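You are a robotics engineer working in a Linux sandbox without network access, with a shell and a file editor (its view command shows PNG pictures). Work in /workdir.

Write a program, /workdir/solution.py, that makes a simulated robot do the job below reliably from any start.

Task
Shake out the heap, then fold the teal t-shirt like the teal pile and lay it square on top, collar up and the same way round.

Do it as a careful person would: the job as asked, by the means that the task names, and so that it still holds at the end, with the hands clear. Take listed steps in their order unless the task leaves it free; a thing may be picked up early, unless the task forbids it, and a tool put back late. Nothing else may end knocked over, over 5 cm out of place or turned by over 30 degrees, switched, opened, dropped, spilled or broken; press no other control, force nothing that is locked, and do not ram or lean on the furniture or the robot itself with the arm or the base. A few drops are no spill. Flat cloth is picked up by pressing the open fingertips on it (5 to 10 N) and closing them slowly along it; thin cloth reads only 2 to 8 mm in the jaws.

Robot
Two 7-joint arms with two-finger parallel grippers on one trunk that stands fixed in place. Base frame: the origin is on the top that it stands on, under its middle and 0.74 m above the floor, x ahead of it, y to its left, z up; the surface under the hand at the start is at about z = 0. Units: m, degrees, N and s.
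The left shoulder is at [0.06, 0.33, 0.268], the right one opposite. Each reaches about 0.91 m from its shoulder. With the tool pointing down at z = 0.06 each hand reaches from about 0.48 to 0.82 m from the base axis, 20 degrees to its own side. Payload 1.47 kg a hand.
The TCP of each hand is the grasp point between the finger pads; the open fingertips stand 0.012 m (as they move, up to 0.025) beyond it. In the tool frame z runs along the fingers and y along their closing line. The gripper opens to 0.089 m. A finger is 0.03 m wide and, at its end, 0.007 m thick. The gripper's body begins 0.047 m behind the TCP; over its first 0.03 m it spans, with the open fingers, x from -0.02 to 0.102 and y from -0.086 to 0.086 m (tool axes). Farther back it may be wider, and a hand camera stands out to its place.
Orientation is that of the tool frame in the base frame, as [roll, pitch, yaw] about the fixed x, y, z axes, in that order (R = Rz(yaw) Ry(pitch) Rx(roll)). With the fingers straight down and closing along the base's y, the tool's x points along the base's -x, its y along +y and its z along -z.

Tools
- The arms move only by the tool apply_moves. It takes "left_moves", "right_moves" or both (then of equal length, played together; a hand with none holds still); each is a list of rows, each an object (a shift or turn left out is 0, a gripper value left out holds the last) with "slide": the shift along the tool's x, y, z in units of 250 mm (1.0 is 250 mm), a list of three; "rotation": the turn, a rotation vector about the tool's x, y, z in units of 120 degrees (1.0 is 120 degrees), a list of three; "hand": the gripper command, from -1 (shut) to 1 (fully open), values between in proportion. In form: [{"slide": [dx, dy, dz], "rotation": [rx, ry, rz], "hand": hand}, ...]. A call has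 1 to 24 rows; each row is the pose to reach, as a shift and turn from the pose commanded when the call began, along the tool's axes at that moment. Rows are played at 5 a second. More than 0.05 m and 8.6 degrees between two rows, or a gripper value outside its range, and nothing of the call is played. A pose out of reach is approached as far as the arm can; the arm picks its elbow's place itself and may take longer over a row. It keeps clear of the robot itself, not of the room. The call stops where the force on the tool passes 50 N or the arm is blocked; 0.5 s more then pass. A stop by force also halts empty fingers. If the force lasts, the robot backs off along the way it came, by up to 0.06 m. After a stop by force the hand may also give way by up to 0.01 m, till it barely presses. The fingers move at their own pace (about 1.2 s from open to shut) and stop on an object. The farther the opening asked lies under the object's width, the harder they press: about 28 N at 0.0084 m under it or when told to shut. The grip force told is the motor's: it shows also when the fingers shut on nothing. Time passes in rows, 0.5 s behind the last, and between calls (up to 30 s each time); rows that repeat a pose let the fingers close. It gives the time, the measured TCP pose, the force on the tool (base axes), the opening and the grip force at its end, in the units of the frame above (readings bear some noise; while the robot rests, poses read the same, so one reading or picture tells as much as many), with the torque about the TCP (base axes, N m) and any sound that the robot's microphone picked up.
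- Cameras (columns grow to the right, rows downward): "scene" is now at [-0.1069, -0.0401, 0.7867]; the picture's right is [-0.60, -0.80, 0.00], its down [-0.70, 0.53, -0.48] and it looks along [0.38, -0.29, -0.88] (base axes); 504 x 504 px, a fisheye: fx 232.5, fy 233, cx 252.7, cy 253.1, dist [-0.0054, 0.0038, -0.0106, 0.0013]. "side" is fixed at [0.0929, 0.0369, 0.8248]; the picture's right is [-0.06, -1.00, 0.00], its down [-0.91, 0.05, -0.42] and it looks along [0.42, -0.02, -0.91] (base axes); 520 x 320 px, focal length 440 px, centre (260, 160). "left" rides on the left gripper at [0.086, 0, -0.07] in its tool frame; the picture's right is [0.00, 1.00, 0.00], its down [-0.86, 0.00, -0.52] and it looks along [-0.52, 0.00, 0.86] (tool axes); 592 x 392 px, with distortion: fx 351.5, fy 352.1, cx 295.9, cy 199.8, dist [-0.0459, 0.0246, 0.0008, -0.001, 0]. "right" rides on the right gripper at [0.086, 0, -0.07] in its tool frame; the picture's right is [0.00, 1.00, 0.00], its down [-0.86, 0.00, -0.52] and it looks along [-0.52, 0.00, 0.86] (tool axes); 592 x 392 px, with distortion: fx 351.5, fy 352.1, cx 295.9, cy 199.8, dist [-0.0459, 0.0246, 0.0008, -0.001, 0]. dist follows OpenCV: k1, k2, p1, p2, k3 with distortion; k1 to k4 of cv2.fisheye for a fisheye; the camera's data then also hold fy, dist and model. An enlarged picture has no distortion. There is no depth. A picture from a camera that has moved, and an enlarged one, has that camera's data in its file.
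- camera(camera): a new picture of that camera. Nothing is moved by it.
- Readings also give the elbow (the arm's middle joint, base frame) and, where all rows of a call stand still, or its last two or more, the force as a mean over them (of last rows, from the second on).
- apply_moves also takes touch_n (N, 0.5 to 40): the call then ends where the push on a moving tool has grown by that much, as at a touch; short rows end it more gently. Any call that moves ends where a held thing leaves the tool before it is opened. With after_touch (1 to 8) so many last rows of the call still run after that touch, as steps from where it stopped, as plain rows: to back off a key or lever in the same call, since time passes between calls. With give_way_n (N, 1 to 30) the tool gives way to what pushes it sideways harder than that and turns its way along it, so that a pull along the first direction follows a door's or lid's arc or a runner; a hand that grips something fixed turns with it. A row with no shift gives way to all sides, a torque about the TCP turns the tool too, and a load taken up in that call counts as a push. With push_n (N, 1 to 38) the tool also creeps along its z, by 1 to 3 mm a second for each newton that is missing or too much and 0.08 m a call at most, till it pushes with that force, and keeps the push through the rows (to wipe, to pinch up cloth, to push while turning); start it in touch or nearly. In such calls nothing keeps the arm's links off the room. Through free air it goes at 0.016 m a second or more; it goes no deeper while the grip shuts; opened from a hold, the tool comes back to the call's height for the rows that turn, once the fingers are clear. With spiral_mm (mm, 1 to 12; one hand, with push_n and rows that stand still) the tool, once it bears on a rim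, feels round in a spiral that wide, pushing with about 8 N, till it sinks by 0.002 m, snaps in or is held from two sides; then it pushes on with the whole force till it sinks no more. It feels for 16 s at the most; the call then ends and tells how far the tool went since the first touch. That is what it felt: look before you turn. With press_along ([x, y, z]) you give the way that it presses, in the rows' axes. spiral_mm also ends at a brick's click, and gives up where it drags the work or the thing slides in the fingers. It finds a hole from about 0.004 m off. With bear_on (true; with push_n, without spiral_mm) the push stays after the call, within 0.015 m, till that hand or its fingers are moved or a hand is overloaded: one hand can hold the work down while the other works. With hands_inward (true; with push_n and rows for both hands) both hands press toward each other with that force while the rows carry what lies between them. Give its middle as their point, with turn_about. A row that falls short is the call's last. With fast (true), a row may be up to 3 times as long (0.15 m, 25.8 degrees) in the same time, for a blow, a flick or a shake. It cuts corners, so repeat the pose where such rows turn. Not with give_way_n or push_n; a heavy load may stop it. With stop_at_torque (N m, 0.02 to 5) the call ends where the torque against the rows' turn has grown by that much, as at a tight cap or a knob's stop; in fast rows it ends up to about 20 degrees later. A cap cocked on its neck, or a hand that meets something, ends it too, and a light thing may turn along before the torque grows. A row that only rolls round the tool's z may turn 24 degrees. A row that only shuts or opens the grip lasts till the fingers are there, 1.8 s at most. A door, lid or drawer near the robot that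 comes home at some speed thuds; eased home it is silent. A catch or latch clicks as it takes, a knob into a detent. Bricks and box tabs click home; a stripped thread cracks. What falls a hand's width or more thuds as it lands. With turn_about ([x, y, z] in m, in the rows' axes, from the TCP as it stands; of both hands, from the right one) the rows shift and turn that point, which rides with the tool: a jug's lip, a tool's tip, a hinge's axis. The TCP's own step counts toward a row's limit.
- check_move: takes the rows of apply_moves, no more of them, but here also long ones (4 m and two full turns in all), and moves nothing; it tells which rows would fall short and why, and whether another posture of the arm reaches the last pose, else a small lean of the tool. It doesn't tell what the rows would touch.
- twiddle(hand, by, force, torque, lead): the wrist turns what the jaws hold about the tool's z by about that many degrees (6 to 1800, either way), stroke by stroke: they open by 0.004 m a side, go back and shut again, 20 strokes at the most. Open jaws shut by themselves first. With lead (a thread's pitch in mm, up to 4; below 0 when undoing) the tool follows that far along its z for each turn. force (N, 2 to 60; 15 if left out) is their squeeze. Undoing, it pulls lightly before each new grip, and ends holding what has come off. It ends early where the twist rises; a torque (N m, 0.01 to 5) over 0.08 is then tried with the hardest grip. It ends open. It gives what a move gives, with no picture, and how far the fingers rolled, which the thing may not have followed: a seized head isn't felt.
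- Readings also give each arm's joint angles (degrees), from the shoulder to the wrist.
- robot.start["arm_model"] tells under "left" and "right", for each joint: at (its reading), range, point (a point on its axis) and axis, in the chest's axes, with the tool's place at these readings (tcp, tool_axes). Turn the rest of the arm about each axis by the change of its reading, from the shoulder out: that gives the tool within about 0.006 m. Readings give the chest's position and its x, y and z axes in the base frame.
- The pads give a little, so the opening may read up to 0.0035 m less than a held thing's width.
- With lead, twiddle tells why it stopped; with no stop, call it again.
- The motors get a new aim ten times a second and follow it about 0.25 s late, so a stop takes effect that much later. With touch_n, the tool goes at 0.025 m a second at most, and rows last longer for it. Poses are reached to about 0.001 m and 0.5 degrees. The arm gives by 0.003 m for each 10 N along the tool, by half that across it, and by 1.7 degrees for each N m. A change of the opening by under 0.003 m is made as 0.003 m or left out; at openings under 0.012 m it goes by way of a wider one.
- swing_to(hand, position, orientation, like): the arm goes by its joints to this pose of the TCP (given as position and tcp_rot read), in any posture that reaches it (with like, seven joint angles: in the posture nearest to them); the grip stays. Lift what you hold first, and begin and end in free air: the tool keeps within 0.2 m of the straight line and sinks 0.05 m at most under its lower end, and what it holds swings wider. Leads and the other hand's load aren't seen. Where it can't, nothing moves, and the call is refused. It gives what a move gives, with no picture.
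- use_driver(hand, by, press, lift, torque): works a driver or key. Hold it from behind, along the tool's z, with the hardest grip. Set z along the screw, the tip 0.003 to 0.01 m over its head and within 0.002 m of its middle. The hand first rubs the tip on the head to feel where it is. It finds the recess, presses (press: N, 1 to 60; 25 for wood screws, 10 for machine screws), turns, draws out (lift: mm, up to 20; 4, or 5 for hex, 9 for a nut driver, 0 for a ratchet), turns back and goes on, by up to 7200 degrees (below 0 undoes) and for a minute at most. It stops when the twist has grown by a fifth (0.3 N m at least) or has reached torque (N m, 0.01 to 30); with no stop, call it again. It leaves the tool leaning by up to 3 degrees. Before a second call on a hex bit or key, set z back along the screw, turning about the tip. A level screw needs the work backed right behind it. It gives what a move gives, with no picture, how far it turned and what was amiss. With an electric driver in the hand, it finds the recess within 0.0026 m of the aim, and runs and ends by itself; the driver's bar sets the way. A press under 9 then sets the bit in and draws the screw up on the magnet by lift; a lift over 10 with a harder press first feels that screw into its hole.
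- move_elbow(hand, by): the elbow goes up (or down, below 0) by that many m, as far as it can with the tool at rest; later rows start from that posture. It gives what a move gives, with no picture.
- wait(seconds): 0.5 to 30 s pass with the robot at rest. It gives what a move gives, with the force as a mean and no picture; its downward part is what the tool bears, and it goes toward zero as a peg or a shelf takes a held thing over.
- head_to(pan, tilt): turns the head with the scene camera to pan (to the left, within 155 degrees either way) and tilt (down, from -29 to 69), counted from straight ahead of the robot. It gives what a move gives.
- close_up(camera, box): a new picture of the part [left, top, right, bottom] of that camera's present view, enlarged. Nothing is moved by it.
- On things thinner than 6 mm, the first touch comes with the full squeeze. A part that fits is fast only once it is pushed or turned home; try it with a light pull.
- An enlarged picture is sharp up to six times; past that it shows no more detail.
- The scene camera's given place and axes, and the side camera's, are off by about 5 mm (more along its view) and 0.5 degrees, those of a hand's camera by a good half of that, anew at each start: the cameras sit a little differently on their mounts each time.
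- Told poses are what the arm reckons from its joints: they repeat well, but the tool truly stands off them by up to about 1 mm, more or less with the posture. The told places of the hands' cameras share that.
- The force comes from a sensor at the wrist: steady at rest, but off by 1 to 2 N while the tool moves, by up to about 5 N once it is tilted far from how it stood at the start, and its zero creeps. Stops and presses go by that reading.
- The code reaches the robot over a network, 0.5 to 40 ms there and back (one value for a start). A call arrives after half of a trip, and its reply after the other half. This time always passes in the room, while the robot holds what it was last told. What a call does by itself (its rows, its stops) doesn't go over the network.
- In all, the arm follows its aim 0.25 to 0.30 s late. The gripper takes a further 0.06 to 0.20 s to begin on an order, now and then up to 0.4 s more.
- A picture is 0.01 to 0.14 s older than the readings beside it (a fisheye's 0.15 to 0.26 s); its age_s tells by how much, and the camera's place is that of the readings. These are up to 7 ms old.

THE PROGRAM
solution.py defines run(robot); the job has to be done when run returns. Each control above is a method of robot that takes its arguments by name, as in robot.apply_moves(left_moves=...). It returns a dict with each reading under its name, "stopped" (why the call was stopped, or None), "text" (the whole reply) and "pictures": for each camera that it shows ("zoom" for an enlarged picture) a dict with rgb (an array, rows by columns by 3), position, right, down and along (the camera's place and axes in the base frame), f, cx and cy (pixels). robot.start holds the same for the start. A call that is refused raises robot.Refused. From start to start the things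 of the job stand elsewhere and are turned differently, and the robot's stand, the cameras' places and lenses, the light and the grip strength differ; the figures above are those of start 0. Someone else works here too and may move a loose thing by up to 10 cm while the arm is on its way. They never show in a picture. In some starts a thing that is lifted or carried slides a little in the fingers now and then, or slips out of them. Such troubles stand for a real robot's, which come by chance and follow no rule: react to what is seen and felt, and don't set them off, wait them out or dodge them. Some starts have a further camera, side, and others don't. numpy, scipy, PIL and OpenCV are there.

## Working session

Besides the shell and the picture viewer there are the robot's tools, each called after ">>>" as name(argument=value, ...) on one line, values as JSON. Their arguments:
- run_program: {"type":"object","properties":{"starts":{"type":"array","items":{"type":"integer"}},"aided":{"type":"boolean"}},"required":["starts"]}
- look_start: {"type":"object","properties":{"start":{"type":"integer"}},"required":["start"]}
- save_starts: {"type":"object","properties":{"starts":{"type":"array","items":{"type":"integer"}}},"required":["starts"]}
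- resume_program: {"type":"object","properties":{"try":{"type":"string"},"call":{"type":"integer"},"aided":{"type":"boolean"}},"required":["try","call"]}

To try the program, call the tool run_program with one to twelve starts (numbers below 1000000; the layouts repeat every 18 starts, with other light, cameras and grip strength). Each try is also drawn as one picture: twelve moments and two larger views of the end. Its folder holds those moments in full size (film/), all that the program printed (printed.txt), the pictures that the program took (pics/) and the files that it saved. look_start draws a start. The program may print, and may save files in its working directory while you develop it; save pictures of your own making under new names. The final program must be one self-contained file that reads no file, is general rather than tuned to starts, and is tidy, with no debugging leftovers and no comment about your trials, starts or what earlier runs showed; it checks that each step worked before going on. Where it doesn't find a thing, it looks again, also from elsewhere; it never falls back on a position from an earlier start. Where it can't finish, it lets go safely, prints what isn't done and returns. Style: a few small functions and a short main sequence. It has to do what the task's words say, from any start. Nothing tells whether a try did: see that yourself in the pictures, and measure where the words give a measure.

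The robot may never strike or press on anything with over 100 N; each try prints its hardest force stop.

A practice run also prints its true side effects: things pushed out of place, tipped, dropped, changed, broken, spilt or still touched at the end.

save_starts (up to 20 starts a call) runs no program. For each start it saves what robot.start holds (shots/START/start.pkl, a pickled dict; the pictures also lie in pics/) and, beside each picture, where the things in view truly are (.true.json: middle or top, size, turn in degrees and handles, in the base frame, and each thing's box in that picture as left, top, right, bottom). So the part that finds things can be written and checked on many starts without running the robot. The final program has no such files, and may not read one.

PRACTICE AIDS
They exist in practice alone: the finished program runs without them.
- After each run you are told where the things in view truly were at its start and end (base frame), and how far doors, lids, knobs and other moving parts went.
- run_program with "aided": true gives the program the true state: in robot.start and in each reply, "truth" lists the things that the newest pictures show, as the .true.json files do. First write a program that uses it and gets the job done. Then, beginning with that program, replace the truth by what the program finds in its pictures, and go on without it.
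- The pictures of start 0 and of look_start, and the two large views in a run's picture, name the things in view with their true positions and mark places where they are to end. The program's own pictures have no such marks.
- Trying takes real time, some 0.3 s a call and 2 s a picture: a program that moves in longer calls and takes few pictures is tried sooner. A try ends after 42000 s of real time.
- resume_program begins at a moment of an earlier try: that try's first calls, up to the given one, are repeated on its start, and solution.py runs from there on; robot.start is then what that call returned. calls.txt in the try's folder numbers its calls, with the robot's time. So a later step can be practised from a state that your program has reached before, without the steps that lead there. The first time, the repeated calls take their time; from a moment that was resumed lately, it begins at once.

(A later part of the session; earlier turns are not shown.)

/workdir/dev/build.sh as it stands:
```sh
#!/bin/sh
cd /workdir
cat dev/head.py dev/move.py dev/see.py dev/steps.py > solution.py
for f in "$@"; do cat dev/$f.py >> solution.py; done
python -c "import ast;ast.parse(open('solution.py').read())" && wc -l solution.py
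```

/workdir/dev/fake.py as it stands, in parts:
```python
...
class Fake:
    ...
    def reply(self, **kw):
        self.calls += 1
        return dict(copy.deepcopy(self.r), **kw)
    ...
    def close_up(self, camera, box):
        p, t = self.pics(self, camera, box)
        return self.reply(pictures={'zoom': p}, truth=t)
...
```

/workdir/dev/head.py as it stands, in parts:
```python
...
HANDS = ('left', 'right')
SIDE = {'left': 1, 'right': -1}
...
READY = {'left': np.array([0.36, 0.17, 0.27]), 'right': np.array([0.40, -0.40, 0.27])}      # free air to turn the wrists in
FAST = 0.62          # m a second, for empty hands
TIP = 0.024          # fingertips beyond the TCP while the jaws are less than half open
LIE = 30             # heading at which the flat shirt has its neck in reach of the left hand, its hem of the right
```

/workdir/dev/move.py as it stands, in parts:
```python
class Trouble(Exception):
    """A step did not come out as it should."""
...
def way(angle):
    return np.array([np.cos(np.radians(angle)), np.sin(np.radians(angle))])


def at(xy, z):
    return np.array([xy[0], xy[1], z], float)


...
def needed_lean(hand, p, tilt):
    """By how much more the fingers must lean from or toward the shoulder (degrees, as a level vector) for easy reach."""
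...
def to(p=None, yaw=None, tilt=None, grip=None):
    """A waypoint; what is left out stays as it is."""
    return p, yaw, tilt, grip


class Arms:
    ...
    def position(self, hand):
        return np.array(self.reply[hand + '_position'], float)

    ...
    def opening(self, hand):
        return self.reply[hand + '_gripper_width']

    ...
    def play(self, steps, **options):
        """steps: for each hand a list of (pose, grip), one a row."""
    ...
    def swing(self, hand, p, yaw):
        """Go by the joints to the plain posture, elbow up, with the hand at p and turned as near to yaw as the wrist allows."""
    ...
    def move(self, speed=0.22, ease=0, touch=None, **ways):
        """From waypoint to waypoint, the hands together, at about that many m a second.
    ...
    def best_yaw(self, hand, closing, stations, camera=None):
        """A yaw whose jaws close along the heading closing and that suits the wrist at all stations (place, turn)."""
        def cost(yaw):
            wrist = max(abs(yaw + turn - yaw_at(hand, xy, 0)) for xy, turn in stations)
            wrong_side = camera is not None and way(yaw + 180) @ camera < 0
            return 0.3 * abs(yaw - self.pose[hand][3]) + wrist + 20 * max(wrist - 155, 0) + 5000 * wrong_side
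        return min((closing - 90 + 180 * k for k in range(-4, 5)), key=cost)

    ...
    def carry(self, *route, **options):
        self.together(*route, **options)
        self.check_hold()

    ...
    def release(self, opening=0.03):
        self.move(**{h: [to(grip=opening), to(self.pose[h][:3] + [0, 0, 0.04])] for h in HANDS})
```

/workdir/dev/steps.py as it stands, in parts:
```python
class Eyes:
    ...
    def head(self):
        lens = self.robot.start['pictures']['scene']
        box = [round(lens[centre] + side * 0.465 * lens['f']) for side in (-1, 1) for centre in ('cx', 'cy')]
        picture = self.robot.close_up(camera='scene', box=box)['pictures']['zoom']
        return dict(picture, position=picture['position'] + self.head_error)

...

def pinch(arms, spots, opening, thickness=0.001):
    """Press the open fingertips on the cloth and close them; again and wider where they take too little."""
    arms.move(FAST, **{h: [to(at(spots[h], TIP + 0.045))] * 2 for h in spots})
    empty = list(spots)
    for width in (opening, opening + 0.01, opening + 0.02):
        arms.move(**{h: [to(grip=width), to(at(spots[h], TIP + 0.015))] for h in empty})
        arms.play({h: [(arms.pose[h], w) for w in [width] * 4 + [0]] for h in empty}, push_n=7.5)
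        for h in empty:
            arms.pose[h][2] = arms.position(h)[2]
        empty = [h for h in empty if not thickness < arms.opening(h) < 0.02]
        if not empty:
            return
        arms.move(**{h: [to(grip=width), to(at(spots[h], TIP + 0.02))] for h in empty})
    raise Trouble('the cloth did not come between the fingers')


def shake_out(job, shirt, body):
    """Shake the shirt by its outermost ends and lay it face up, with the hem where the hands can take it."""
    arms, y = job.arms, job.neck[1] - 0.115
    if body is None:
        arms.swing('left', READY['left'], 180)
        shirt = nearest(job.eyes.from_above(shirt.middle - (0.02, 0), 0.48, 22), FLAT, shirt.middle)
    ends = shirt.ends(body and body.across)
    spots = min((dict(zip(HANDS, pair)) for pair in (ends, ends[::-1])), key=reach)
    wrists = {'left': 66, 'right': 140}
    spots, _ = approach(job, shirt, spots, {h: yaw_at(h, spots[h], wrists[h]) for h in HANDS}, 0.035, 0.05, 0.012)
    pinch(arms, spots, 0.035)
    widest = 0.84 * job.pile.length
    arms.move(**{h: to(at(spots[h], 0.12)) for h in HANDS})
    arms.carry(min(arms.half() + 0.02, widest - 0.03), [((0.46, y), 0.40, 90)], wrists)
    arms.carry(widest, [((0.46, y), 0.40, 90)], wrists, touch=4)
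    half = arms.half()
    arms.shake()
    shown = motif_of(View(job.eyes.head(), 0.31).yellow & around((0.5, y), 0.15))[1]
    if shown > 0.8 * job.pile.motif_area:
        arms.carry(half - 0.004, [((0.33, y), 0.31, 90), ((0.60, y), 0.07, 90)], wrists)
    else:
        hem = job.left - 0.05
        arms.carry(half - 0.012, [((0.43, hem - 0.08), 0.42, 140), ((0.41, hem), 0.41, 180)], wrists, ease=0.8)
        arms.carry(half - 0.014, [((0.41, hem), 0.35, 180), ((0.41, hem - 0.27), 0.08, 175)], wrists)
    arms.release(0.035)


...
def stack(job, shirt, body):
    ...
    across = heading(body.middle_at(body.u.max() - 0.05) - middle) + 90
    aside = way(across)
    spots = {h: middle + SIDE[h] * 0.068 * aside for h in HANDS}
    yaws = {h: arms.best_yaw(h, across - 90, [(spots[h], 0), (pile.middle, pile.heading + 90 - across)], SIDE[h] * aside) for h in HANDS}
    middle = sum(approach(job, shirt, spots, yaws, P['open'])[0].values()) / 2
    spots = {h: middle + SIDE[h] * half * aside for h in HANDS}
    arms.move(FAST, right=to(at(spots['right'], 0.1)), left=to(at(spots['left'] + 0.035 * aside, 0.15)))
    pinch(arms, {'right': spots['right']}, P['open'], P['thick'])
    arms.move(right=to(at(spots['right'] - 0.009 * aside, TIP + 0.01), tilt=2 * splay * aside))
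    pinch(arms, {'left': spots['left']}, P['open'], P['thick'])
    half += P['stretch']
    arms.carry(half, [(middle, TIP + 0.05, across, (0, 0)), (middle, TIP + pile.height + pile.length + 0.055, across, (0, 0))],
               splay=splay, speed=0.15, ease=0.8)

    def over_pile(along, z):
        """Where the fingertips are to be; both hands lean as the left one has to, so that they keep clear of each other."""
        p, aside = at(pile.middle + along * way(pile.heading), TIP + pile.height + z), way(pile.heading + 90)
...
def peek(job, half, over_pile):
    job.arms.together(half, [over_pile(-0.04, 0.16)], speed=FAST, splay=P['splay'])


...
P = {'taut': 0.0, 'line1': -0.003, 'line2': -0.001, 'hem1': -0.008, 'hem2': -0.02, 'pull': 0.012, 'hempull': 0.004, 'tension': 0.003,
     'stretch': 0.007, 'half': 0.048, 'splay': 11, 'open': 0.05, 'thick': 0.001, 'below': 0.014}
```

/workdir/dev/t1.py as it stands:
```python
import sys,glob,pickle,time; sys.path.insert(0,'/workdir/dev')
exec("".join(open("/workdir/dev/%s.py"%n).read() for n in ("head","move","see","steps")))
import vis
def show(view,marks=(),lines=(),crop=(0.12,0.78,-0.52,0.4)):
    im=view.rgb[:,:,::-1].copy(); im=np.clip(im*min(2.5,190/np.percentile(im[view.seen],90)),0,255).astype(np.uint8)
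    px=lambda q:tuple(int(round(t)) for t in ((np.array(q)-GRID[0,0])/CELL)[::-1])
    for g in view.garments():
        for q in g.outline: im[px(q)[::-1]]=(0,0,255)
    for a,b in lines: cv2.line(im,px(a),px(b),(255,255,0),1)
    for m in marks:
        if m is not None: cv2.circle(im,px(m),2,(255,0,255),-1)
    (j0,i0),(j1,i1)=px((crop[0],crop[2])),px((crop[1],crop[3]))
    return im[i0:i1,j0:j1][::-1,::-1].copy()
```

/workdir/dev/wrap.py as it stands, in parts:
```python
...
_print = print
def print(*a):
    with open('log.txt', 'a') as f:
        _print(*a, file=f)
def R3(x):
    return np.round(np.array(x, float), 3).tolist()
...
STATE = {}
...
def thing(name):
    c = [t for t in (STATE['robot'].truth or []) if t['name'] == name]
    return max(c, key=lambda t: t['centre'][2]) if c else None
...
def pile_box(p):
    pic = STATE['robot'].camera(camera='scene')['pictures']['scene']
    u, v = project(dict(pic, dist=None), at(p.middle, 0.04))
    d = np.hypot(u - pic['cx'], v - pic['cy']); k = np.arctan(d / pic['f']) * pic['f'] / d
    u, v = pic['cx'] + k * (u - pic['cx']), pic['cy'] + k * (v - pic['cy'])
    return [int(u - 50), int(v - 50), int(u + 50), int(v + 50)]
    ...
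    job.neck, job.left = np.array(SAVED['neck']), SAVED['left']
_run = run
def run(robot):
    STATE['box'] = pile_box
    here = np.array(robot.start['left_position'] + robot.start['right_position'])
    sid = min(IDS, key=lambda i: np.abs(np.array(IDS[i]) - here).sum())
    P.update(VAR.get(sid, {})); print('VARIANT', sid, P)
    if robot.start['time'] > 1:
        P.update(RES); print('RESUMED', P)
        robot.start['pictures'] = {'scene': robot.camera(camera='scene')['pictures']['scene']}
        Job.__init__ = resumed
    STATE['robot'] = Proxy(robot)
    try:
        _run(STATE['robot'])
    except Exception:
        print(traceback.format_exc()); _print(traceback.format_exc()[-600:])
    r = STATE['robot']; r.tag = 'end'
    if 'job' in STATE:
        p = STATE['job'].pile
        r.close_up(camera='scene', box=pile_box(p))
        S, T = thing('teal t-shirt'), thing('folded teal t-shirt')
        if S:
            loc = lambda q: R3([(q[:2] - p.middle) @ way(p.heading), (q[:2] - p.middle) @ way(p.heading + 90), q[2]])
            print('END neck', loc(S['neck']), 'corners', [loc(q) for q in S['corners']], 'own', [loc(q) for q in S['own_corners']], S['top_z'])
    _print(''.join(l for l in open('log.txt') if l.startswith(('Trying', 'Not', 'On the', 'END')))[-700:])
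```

View /workdir/tmp/v.png

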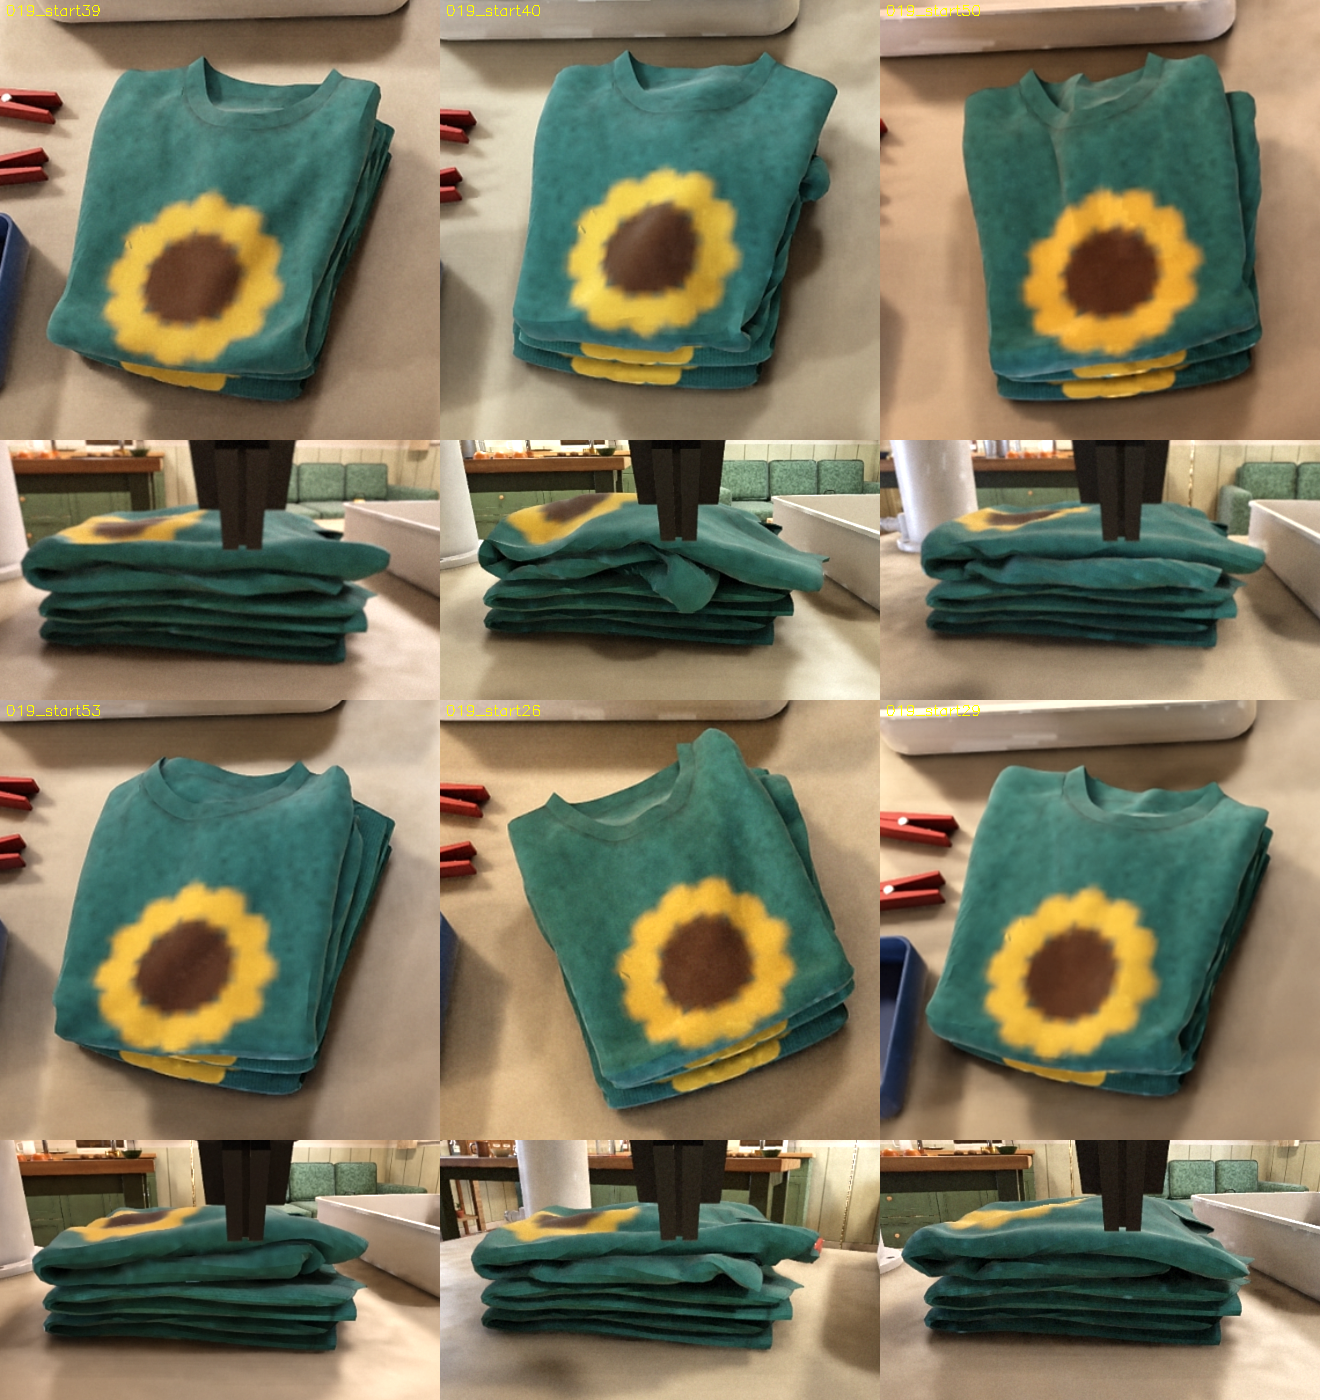

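```bash
cd /workdir; cp dev/steps.py tmp/steps_019.py; cp dev/wrap.py tmp/wrap_019.py; python - <<'E'
s=open('dev/steps.py').read()
old=s[s.index("def pinch("):s.index("def shake_out(")]
new='''def pinch(arms, spots, opening, thickness=0.001, z=TIP):
    """Press the open fingertips on the cloth and close them; again and wider where they take too little."""
    arms.move(FAST, **{h: [to(at(spots[h], z + 0.045))] * 2 for h in spots})
    short = list(spots)
    for width in (opening, opening + 0.01, opening + 0.02):
        arms.move(**{h: [to(grip=width), to(at(spots[h], z + 0.015))] for h in short})
        press(arms, short, width)
        arms.play({h: [(arms.pose[h], w) for w in [width] * 4 + [0]] for h in short}, push_n=7.5)
        for h in short:
            arms.pose[h][2] = arms.position(h)[2]
        short = [h for h in short if not thickness < arms.opening(h) < 0.02]
        if not short:
            return
        thickness = 0.001
    raise Trouble('the cloth did not come between the fingers')


def press(arms, hands, width):
    pass


'''
s=s.replace(old,new)
s=s.replace("tilt=2 * splay * aside))","tilt=(splay + 7) * aside))")
s=s.replace("'thick': 0.001","'thick': 0.0052")
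open('dev/steps.py','w').write(s)
w=open('dev/wrap.py').read()
w=w.replace("_run = run\n",'''def press(arms, hands, width):
    if STATE['robot'].tag != 'stack':
        return
    before = {h: np.array(arms.reply[h + '_ft_torque']) for h in hands}
    arms.play({h: [(arms.pose[h], width)] * 5 for h in hands}, push_n=7.5)
    for h in hands:
        arms.pose[h][2] = arms.position(h)[2]
        tq = np.array(arms.reply[h + '_ft_torque']) - before[h]
        F = arms.reply[h + '_force'][2]
        print('   PRESS', h, 'F %.1f' % F, 'centre of push along/left mm %.0f %.0f' % (1000 * -(tq[:2] @ way(LIE + 90)) / F, 1000 * (tq[:2] @ way(LIE)) / F), R3(before[h]), R3(tq), 'z %.4f' % arms.position(h)[2])
def end_line(tag):
    p = STATE['job'].pile
    STATE['robot'].close_up(camera='scene', box=pile_box(p))
    S = thing('teal t-shirt')
    if S:
        loc = lambda q: R3([(q[:2] - p.middle) @ way(p.heading), (q[:2] - p.middle) @ way(p.heading + 90), q[2]])
        print(tag + ' neck', loc(S['neck']), 'corners', [loc(q) for q in S['corners']], 'own', [loc(q) for q in S['own_corners']], S['top_z'])
def refold(job):
    arms, pile = job.arms, job.pile
    r = STATE['robot']; r.tag = 'mid'; end_line('END1'); r.tag = 'refold'; print('== refold')
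    neck = np.array(thing('teal t-shirt')['neck'][:2])
    along, aside, across, half, base = way(pile.heading), way(pile.heading + 90), pile.heading + 90, 0.063, TIP + pile.height
    middle = neck - 0.032 * along
    spots = {h: middle + SIDE[h] * half * aside for h in HANDS}
    yaws = {h: arms.best_yaw(h, across - 90, [(spots[h], 0), (pile.middle - 0.1 * along, 0)], SIDE[h] * aside) for h in HANDS}
    for h in HANDS:
        arms.swing(h, READY[h], yaws[h])
    arms.move(FAST, **{h: [to(at(spots[h] + SIDE[h] * 0.02 * aside, 0.2), yaws[h], (0, 0), 0.03)] for h in HANDS})
    pinch(arms, spots, P['zopen'], z=base + 0.025)
    def over(u, z):
        p = at(pile.middle + u * along, base + z)
        lean = needed_lean('left', p + at(half * aside, 0), -3 * aside)
        lean2 = needed_lean('right', p - at(half * aside, 0), 3 * aside)
        lean = lean if np.linalg.norm(lean) > 0 else 0 * lean2
        return p[:2] - TIP * np.radians(lean), p[2], across, lean
    half += 0.003
    arms.carry(half, [over(0.02, 0.12), over(-0.03, 0.25), over(0.06, 0.39), over(0.115, 0.395)], splay=3, speed=0.18, ease=0.8)
    job.eyes.head()
    arms.carry(half, [over(0.11, 0.375), over(-0.115, 0.175)], splay=3, speed=0.15)
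    arms.carry(half, [over(-0.02, 0.11), over(0.058, 0.035)], splay=3, speed=0.15)
    arms.release(0.04)
    def over_pile(u, z):
        return over(u, z)
    peek(job, half + 0.03, over_pile)
    print('On the pile', _faults(job))
_faults = stack_faults
def stack_faults(job):
    print('On the pile', _faults(job))
    if P.get('zopen'):
        refold(job)
_run = run
''')
w=w[:w.index("    if 'job' in STATE:\n        p = STATE['job'].pile\n        r.close_up")]+'''    if 'job' in STATE:
        end_line('END')
    _print(''.join(l for l in open('log.txt') if l.startswith(('Trying', 'Not', 'On the', 'END')))[-900:])
'''
open('dev/wrap.py','w').write(w)
E
cat > dev/var.py <<'E'

VAR = {k: dict(zopen=0.03 if k % 2 else 0.036) for k in range(18)}
for k in (15, 16, 0, 1):
    VAR[k].update(splay=5, half=0.05)
E
dev/build.sh var wrap; python dev/smoke.py | tail -8 | cut -c1-200; grep -n "lift\|up" dev/smoke.py | head
```

```text
934 solution.py
END neck [0.201, -0.304, 0.005] corners [[0.183, -0.323, 0.002], [0.287, -0.127, 0.004], [0.233, -0.107, 0.004], [0.1, -0.289, 0.008]] own [[0.184, -0.14, 0.001], [0.208, -0.209, 0.001], [0.119, -0.28
On the pile []
END1 neck [0.201, -0.304, 0.005] corners [[0.183, -0.323, 0.002], [0.287, -0.127, 0.004], [0.233, -0.107, 0.004], [0.1, -0.289, 0.008]] own [[0.184, -0.14, 0.001], [0.208, -0.209, 0.001], [0.119, -0.2
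On the pile []
On the pile None
END neck [0.201, -0.304, 0.005] corners [[0.183, -0.323, 0.002], [0.287, -0.127, 0.004], [0.233, -0.107, 0.004], [0.1, -0.289, 0.008]] own [[0.184, -0.14, 0.001], [0.208, -0.209, 0.001], [0.119, -0.28

205.2500000000003 139/workdir/solution.py:875: RuntimeWarning: invalid value encountered in scalar divide
  print('   PRESS', h, 'F %.1f' % F, 'centre of push along/left mm %.0f %.0f' % (1000 * -(tq[:2] @ way(LIE + 90)) / F, 1000 * (tq[:2] @ way(LIE)) / F), R3(before[h]), R3(tq), 'z %.4f' % arms.position(h)[2])
```

>>> run_program(starts=[33,34,36,37,38,49], aided=true)

```text
start 33: the program ran to its end; ended at 258 s after 175 calls; force stops 0; side effects: none; picture: runs/020_start33/film.png
truly, at the start (base frame, m): teal t-shirt middle [0.441, -0.067, 0.032], its own corners (two of the hem, then the upper outer ends) [[0.445, -0.146, 0.001], [0.436, -0.074, 0.001], [0.539, -0.018, 0.001], [0.364, -0.122, 0.001]], the middle of its top edge [0.463, 0.017, 0.005], 21% lying open; folded teal t-shirt middle [0.347, 0.146, 0.031], turned -87.0 degrees; folded teal t-shirt middle [0.347, 0.151, 0.01], turned -89.0 degrees; storm peg middle [0.36, 0.37, 0.008], turned -82.0 degrees; storm peg middle [0.42, 0.37, 0.008], turned -100.0 degrees; laundry tray middle [0.611, 0.251, 0.03], turned -89.0 degrees; peg tin middle [0.25, 0.37, 0.02], turned -90.0 degrees
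truly, at the end (base frame, m): teal t-shirt middle [0.336, 0.143, 0.056], its own corners (two of the hem, then the upper outer ends) [[0.426, 0.192, 0.048], [0.417, 0.104, 0.045], [0.383, 0.13, 0.059], [0.364, 0.158, 0.058]], the middle of its top edge [0.446, 0.153, 0.043], 28% lying open; folded orange shorts middle [0.329, -0.624, 0.024], turned -89.0 degrees; storm peg middle [0.36, 0.37, 0.008], turned -82.0 degrees; folded orange shorts middle [0.31, -0.627, 0.008], turned -91.0 degrees; peg tin middle [0.25, 0.37, 0.02], turned -90.0 degrees; storm peg middle [0.42, 0.37, 0.008], turned -100.0 degrees; folded teal t-shirt middle [0.347, 0.146, 0.031], turned -87.0 degrees; orange shorts middle [0.614, -0.599, 0.038], its own corners (two of the hem, then the upper outer ends) [[0.568, -0.589, 0.005], [0.577, -0.719, 0.005], [0.682, -0.717, 0.01], [0.707, -0.569, 0.006]], the middle of its top edge [0.634, -0.675, 0.005], 18% lying open; folded teal t-shirt middle [0.347, 0.151, 0.01], turned -89.0 degrees; laundry tray middle [0.62, -0.62, 0.03], turned -90.0 degrees; laundry tray middle [0.611, 0.251, 0.03], turned -89.0 degrees
On the pile []
END1 neck [0.092, 0.001, 0.043] corners [[-0.112, -0.084, 0.057], [0.101, -0.085, 0.055], [0.088, 0.094, 0.056], [-0.107, 0.082, 0.06]] own [[0.082, 0.043, 0.05], [0.069, -0.046, 0.049], [0.036, -0.017, 0.062], [0.019, 0.011, 0.058]] 0.083
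Trying again: the cloth did not come between the fingers
Trying again: the shirt is not to be seen
Trying again: the shirt is not to be seen
Trying again: the shirt is not to be seen
Trying again: the shirt is not to be seen
Trying again: the shirt is not to be seen
Trying again: the shirt is not to be seen
Trying again: the shirt is not to be seen
Not done
END neck [0.099, -0.0, 0.043] corners [[-0.109, -0.083, 0.059], [0.096, -0.095, 0.045], [0.09, 0.094, 0.047], [-0.104, 0.084, 0.061]] own [[0.082, 0.04, 0.048], [0.066, -0.047, 0.045], [0.035, -0.018, 0.059], [0.018, 0.011, 0.058]] 0.08

start 34: the program ran to its end; ended at 256 s after 174 calls; force stops 0; side effects: none; picture: runs/020_start34/film.png
truly, at the start (base frame, m): teal t-shirt middle [0.459, -0.073, 0.032], its own corners (two of the hem, then the upper outer ends) [[0.455, 0.006, 0.001], [0.464, -0.066, 0.001], [0.361, -0.123, 0.001], [0.536, -0.018, 0.001]], the middle of its top edge [0.437, -0.157, 0.005], 20% lying open; folded teal t-shirt middle [0.295, 0.157, 0.031], turned -89.0 degrees; folded teal t-shirt middle [0.294, 0.16, 0.01], turned -92.0 degrees; storm peg middle [0.36, 0.37, 0.008], turned -82.0 degrees; laundry tray middle [0.595, 0.228, 0.03], turned -93.0 degrees; storm peg middle [0.42, 0.37, 0.008], turned -100.0 degrees; peg tin middle [0.25, 0.37, 0.02], turned -90.0 degrees
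truly, at the end (base frame, m): teal t-shirt middle [0.284, 0.162, 0.057], its own corners (two of the hem, then the upper outer ends) [[0.369, 0.24, 0.044], [0.361, 0.139, 0.048], [0.326, 0.156, 0.053], [0.32, 0.178, 0.053]], the middle of its top edge [0.395, 0.167, 0.043], 28% lying open; folded orange shorts middle [0.329, -0.624, 0.024], turned -89.0 degrees; storm peg middle [0.36, 0.37, 0.008], turned -82.0 degrees; folded orange shorts middle [0.309, -0.627, 0.008], turned -91.0 degrees; peg tin middle [0.25, 0.37, 0.02], turned -90.0 degrees; storm peg middle [0.42, 0.37, 0.008], turned -100.0 degrees; folded teal t-shirt middle [0.295, 0.157, 0.031], turned -89.0 degrees; folded teal t-shirt middle [0.294, 0.16, 0.01], turned -92.0 degrees; orange shorts middle [0.613, -0.6, 0.038], its own corners (two of the hem, then the upper outer ends) [[0.568, -0.589, 0.005], [0.577, -0.719, 0.005], [0.681, -0.718, 0.01], [0.707, -0.57, 0.006]], the middle of its top edge [0.634, -0.675, 0.005], 18% lying open; laundry tray middle [0.62, -0.62, 0.03], turned -90.0 degrees; laundry tray middle [0.595, 0.228, 0.03], turned -93.0 degrees
On the pile []
END1 neck [0.096, 0.008, 0.043] corners [[-0.111, -0.084, 0.045], [0.099, -0.086, 0.054], [0.083, 0.104, 0.057], [-0.118, 0.069, 0.061]] own [[0.07, 0.079, 0.044], [0.063, -0.022, 0.051], [0.029, -0.003, 0.053], [0.023, 0.018, 0.053]] 0.083
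Trying again: the cloth did not come between the fingers
Trying again: the shirt is not to be seen
Trying again: the shirt is not to be seen
Trying again: the shirt is not to be seen
Trying again: the shirt is not to be seen
Trying again: the shirt is not to be seen
Trying again: the shirt is not to be seen
Trying again: the shirt is not to be seen
Not done
END neck [0.099, 0.006, 0.043] corners [[-0.11, -0.084, 0.047], [0.103, -0.087, 0.052], [0.086, 0.103, 0.051], [-0.115, 0.069, 0.064]] own [[0.074, 0.079, 0.044], [0.064, -0.021, 0.048], [0.03, -0.004, 0.053], [0.024, 0.018, 0.053]] 0.083

start 36: the program ran to its end; ended at 256 s after 176 calls; force stops 0; side effects: none; picture: runs/020_start36/film.png
truly, at the start (base frame, m): teal t-shirt middle [0.441, -0.067, 0.032], its own corners (two of the hem, then the upper outer ends) [[0.445, -0.146, 0.001], [0.436, -0.074, 0.001], [0.539, -0.018, 0.001], [0.364, -0.122, 0.001]], the middle of its top edge [0.463, 0.017, 0.005], 21% lying open; folded teal t-shirt middle [0.304, 0.184, 0.031], turned -110.0 degrees; folded teal t-shirt middle [0.303, 0.19, 0.01], turned -113.0 degrees; laundry tray middle [0.619, 0.245, 0.03], turned -90.0 degrees; storm peg middle [0.42, 0.37, 0.008], turned -100.0 degrees; storm peg middle [0.36, 0.37, 0.008], turned -82.0 degrees; peg tin middle [0.25, 0.37, 0.02], turned -90.0 degrees
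truly, at the end (base frame, m): teal t-shirt middle [0.298, 0.186, 0.055], its own corners (two of the hem, then the upper outer ends) [[0.399, 0.227, 0.046], [0.36, 0.087, 0.046], [0.339, 0.157, 0.054], [0.357, 0.201, 0.053]], the middle of its top edge [0.4, 0.14, 0.043], 29% lying open; folded orange shorts middle [0.329, -0.624, 0.024], turned -89.0 degrees; storm peg middle [0.36, 0.37, 0.008], turned -82.0 degrees; folded orange shorts middle [0.309, -0.627, 0.008], turned -91.0 degrees; peg tin middle [0.25, 0.37, 0.02], turned -90.0 degrees; storm peg middle [0.42, 0.37, 0.008], turned -100.0 degrees; folded teal t-shirt middle [0.305, 0.184, 0.031], turned -110.0 degrees; folded teal t-shirt middle [0.303, 0.19, 0.01], turned -113.0 degrees; orange shorts middle [0.613, -0.6, 0.038], its own corners (two of the hem, then the upper outer ends) [[0.568, -0.589, 0.005], [0.577, -0.719, 0.005], [0.681, -0.718, 0.01], [0.707, -0.57, 0.006]], the middle of its top edge [0.634, -0.675, 0.005], 18% lying open; laundry tray middle [0.62, -0.62, 0.03], turned -90.0 degrees; laundry tray middle [0.619, 0.245, 0.03], turned -90.0 degrees
On the pile ['it sticks out by 2.2 cm']
END1 neck [0.103, 0.007, 0.043] corners [[0.103, -0.081, 0.065], [0.082, 0.112, 0.061], [-0.114, 0.087, 0.054], [-0.106, -0.09, 0.059]] own [[0.074, 0.072, 0.046], [0.085, -0.066, 0.046], [0.037, -0.011, 0.055], [0.041, 0.034, 0.053]] 0.079
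Trying again: the cloth did not come between the fingers
Trying again: the shirt is not to be seen
Trying again: the shirt is not to be seen
Trying again: the shirt is not to be seen
Trying again: the shirt is not to be seen
Trying again: the shirt is not to be seen
Trying again: the shirt is not to be seen
Trying again: the shirt is not to be seen
Not done
END neck [0.102, -0.008, 0.043] corners [[0.096, -0.105, 0.053], [0.08, 0.105, 0.049], [-0.111, 0.087, 0.06], [-0.105, -0.091, 0.059]] own [[0.071, 0.073, 0.046], [0.083, -0.072, 0.046], [0.039, -0.013, 0.054], [0.04, 0.034, 0.053]] 0.079

start 37: the program ran to its end; ended at 221 s after 132 calls; force stops 0; side effects: none; picture: runs/020_start37/film.png
truly, at the start (base frame, m): teal t-shirt middle [0.441, 0.033, 0.032], its own corners (two of the hem, then the upper outer ends) [[0.445, -0.046, 0.001], [0.436, 0.026, 0.001], [0.539, 0.082, 0.001], [0.364, -0.022, 0.001]], the middle of its top edge [0.463, 0.117, 0.005], 21% lying open; folded teal t-shirt middle [0.32, 0.274, 0.031], turned -91.0 degrees; folded teal t-shirt middle [0.318, 0.276, 0.01], turned -93.0 degrees; laundry tray middle [0.597, 0.339, 0.03], turned -88.0 degrees; storm peg middle [0.36, 0.47, 0.008], turned -82.0 degrees; storm peg middle [0.42, 0.47, 0.008], turned -100.0 degrees
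truly, at the end (base frame, m): teal t-shirt middle [0.317, 0.26, 0.052], its own corners (two of the hem, then the upper outer ends) [[0.409, 0.33, 0.051], [0.419, 0.136, 0.002], [0.278, 0.229, 0.046], [0.237, 0.38, 0.04]], the middle of its top edge [0.387, 0.262, 0.067], 33% lying open; folded orange shorts middle [0.329, -0.524, 0.024], turned -89.0 degrees; folded orange shorts middle [0.309, -0.527, 0.008], turned -91.0 degrees; storm peg middle [0.36, 0.47, 0.008], turned -82.0 degrees; peg tin middle [0.25, 0.47, 0.02], turned -90.0 degrees; folded teal t-shirt middle [0.32, 0.274, 0.031], turned -91.0 degrees; storm peg middle [0.42, 0.47, 0.008], turned -100.0 degrees; folded teal t-shirt middle [0.318, 0.276, 0.01], turned -93.0 degrees; orange shorts middle [0.613, -0.5, 0.038], its own corners (two of the hem, then the upper outer ends) [[0.568, -0.489, 0.005], [0.577, -0.619, 0.005], [0.681, -0.618, 0.01], [0.707, -0.47, 0.006]], the middle of its top edge [0.634, -0.575, 0.005], 18% lying open; laundry tray middle [0.597, 0.339, 0.03], turned -88.0 degrees; laundry tray middle [0.62, -0.52, 0.03], turned -90.0 degrees
On the pile []
END1 neck [0.1, 0.012, 0.043] corners [[-0.109, -0.08, 0.061], [0.104, -0.071, 0.064], [0.081, 0.107, 0.049], [-0.113, 0.086, 0.063]] own [[0.073, 0.053, 0.06], [0.063, -0.04, 0.049], [0.05, -0.031, 0.06], [0.031, 0.021, 0.06]] 0.083
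On the pile ['it sticks out by 6.0 cm']
On the pile None
END neck [0.062, -0.01, 0.067] corners [[-0.088, -0.121, 0.031], [0.098, -0.146, 0.002], [0.085, 0.085, 0.065], [-0.072, 0.126, 0.045]] own [[0.084, 0.058, 0.051], [0.094, -0.136, 0.002], [-0.047, -0.043, 0.046], [-0.088, 0.108, 0.04]] 0.087

start 38: the program ran to its end; ended at 245 s after 175 calls; force stops 0; side effects: none; picture: runs/020_start38/film.png
truly, at the start (base frame, m): teal t-shirt middle [0.441, -0.067, 0.032], its own corners (two of the hem, then the upper outer ends) [[0.445, -0.146, 0.001], [0.436, -0.074, 0.001], [0.539, -0.018, 0.001], [0.364, -0.122, 0.001]], the middle of its top edge [0.463, 0.017, 0.005], 21% lying open; folded teal t-shirt middle [0.328, 0.176, 0.031], turned -85.0 degrees; folded teal t-shirt middle [0.328, 0.182, 0.01], turned -87.0 degrees; storm peg middle [0.36, 0.37, 0.008], turned -82.0 degrees; storm peg middle [0.42, 0.37, 0.008], turned -100.0 degrees; laundry tray middle [0.62, 0.26, 0.03], turned -90.0 degrees
truly, at the end (base frame, m): teal t-shirt middle [0.327, 0.178, 0.055], its own corners (two of the hem, then the upper outer ends) [[0.408, 0.233, 0.046], [0.411, 0.136, 0.047], [0.386, 0.151, 0.05], [0.359, 0.176, 0.047]], the middle of its top edge [0.44, 0.197, 0.042], 28% lying open; folded orange shorts middle [0.329, -0.624, 0.024], turned -89.0 degrees; storm peg middle [0.36, 0.37, 0.008], turned -82.0 degrees; folded orange shorts middle [0.309, -0.627, 0.008], turned -91.0 degrees; peg tin middle [0.25, 0.37, 0.02], turned -90.0 degrees; storm peg middle [0.42, 0.37, 0.008], turned -100.0 degrees; folded teal t-shirt middle [0.328, 0.176, 0.031], turned -85.0 degrees; folded teal t-shirt middle [0.328, 0.182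, 0.01], turned -87.0 degrees; orange shorts middle [0.613, -0.6, 0.038], its own corners (two of the hem, then the upper outer ends) [[0.568, -0.589, 0.005], [0.577, -0.719, 0.005], [0.681, -0.718, 0.01], [0.707, -0.57, 0.006]], the middle of its top edge [0.634, -0.675, 0.005], 18% lying open; laundry tray middle [0.62, -0.62, 0.03], turned -90.0 degrees; laundry tray middle [0.62, 0.26, 0.03], turned -90.0 degrees
On the pile []
END1 neck [0.11, 0.018, 0.042] corners [[-0.105, -0.076, 0.051], [0.114, -0.057, 0.07], [0.099, 0.102, 0.064], [-0.105, 0.084, 0.056]] own [[0.084, 0.048, 0.046], [0.076, -0.042, 0.052], [0.055, -0.031, 0.054], [0.031, -0.003, 0.047]] 0.079
Trying again: the cloth did not come between the fingers
Trying again: the shirt is not to be seen
Trying again: the shirt is not to be seen
Trying again: the shirt is not to be seen
Trying again: the shirt is not to be seen
Trying again: the shirt is not to be seen
Trying again: the shirt is not to be seen
Trying again: the shirt is not to be seen
Not done
END neck [0.112, 0.007, 0.042] corners [[-0.093, -0.086, 0.045], [0.103, -0.075, 0.056], [0.103, 0.097, 0.05], [-0.101, 0.085, 0.061]] own [[0.084, 0.046, 0.046], [0.076, -0.05, 0.047], [0.053, -0.033, 0.05], [0.029, -0.005, 0.047]] 0.078

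start 49: the program ran to its end; ended at 251 s after 174 calls; force stops 0; side effects: none; picture: runs/020_start49/film.png
truly, at the start (base frame, m): teal t-shirt middle [0.459, -0.073, 0.032], its own corners (two of the hem, then the upper outer ends) [[0.455, 0.006, 0.001], [0.464, -0.066, 0.001], [0.361, -0.123, 0.001], [0.536, -0.018, 0.001]], the middle of its top edge [0.437, -0.157, 0.005], 20% lying open; folded teal t-shirt middle [0.302, 0.146, 0.031], turned -94.0 degrees; folded teal t-shirt middle [0.3, 0.145, 0.01], turned -96.0 degrees; laundry tray middle [0.602, 0.236, 0.03], turned -96.0 degrees; storm peg middle [0.42, 0.37, 0.008], turned -100.0 degrees; storm peg middle [0.36, 0.37, 0.008], turned -82.0 degrees; peg tin middle [0.25, 0.37, 0.02], turned -90.0 degrees
truly, at the end (base frame, m): teal t-shirt middle [0.294, 0.146, 0.056], its own corners (two of the hem, then the upper outer ends) [[0.364, 0.18, 0.05], [0.365, 0.102, 0.046], [0.334, 0.116, 0.059], [0.348, 0.151, 0.057]], the middle of its top edge [0.406, 0.134, 0.044], 28% lying open; folded orange shorts middle [0.329, -0.624, 0.024], turned -89.0 degrees; storm peg middle [0.36, 0.37, 0.008], turned -82.0 degrees; folded orange shorts middle [0.309, -0.627, 0.008], turned -91.0 degrees; peg tin middle [0.25, 0.37, 0.02], turned -90.0 degrees; storm peg middle [0.42, 0.37, 0.008], turned -100.0 degrees; folded teal t-shirt middle [0.302, 0.146, 0.031], turned -94.0 degrees; orange shorts middle [0.613, -0.6, 0.038], its own corners (two of the hem, then the upper outer ends) [[0.568, -0.589, 0.005], [0.577, -0.719, 0.005], [0.681, -0.718, 0.01], [0.707, -0.57, 0.006]], the middle of its top edge [0.634, -0.675, 0.005], 18% lying open; folded teal t-shirt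 middle [0.3, 0.145, 0.01], turned -96.0 degrees; laundry tray middle [0.62, -0.62, 0.03], turned -90.0 degrees; laundry tray middle [0.602, 0.236, 0.03], turned -96.0 degrees
On the pile []
END1 neck [0.099, 0.002, 0.043] corners [[0.101, -0.086, 0.051], [0.095, 0.086, 0.057], [-0.107, 0.084, 0.059], [-0.114, -0.081, 0.061]] own [[0.056, 0.037, 0.053], [0.062, -0.04, 0.047], [0.029, -0.029, 0.06], [0.041, 0.007, 0.057]] 0.081
Trying again: the cloth did not come between the fingers
Trying again: the shirt is not to be seen
Trying again: the shirt is not to be seen
Trying again: the shirt is not to be seen
Trying again: the shirt is not to be seen
Trying again: the shirt is not to be seen
Trying again: the shirt is not to be seen
Trying again: the shirt is not to be seen
Not done
END neck [0.103, -0.007, 0.044] corners [[0.092, -0.098, 0.045], [0.099, 0.087, 0.052], [-0.105, 0.083, 0.064], [-0.107, -0.082, 0.064]] own [[0.059, 0.037, 0.05], [0.064, -0.041, 0.046], [0.032, -0.029, 0.059], [0.044, 0.007, 0.057]] 0.081
```

```bash
cd /workdir; python dev/t9.py 020 33 34 36 37 38 49; grep "PRESS" runs/020_start*/log.txt | cut -c1-200
```

```text
runs/020_start33/log.txt:   PRESS right F 6.4 centre of push along/left mm 1 -1 [-0.03, 0.01, 0.0] [0.0, -0.01, 0.02] z 0.0282
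runs/020_start33/log.txt:   PRESS left F 6.9 centre of push along/left mm -9 10 [0.0, -0.03, 0.01] [0.03, 0.09, -0.01] z 0.0271
runs/020_start34/log.txt:   PRESS right F 8.4 centre of push along/left mm -5 -6 [0.08, 0.03, 0.0] [-0.06, 0.01, 0.01] z 0.0269
runs/020_start34/log.txt:   PRESS left F 6.4 centre of push along/left mm -3 4 [0.0, -0.02, -0.01] [0.01, 0.03, 0.01] z 0.0268
runs/020_start36/log.txt:   PRESS right F 7.1 centre of push along/left mm -17 5 [-0.01, -0.02, 0.0] [-0.03, 0.12, 0.01] z 0.0269
runs/020_start36/log.txt:   PRESS left F 4.9 centre of push along/left mm -10 -1 [0.01, -0.03, 0.0] [-0.03, 0.04, 0.0] z 0.0278
runs/020_start37/log.txt:   PRESS right F 5.4 centre of push along/left mm -2 3 [-0.03, -0.02, 0.0] [0.01, 0.02, 0.0] z 0.0280
runs/020_start37/log.txt:   PRESS left F 7.4 centre of push along/left mm -13 23 [-0.08, 0.0, 0.0] [0.1, 0.17, 0.0] z 0.0275
runs/020_start38/log.txt:   PRESS right F 2.4 centre of push along/left mm 2 -6 [0.04, 0.06, 0.0] [-0.01, -0.01, 0.01] z 0.0295
runs/020_start38/log.txt:   PRESS left F 5.1 centre of push along/left mm 8 9 [-0.07, 0.08, 0.01] [0.06, -0.01, -0.01] z 0.0268
runs/020_start49/log.txt:   PRESS right F 7.7 centre of push along/left mm -27 3 [0.01, -0.07, 0.0] [-0.08, 0.19, -0.01] z 0.0267
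runs/020_start49/log.txt:   PRESS left F 8.2 centre of push along/left mm -5 6 [-0.01, -0.03, 0.0] [0.02, 0.06, -0.02] z 0.0274
```

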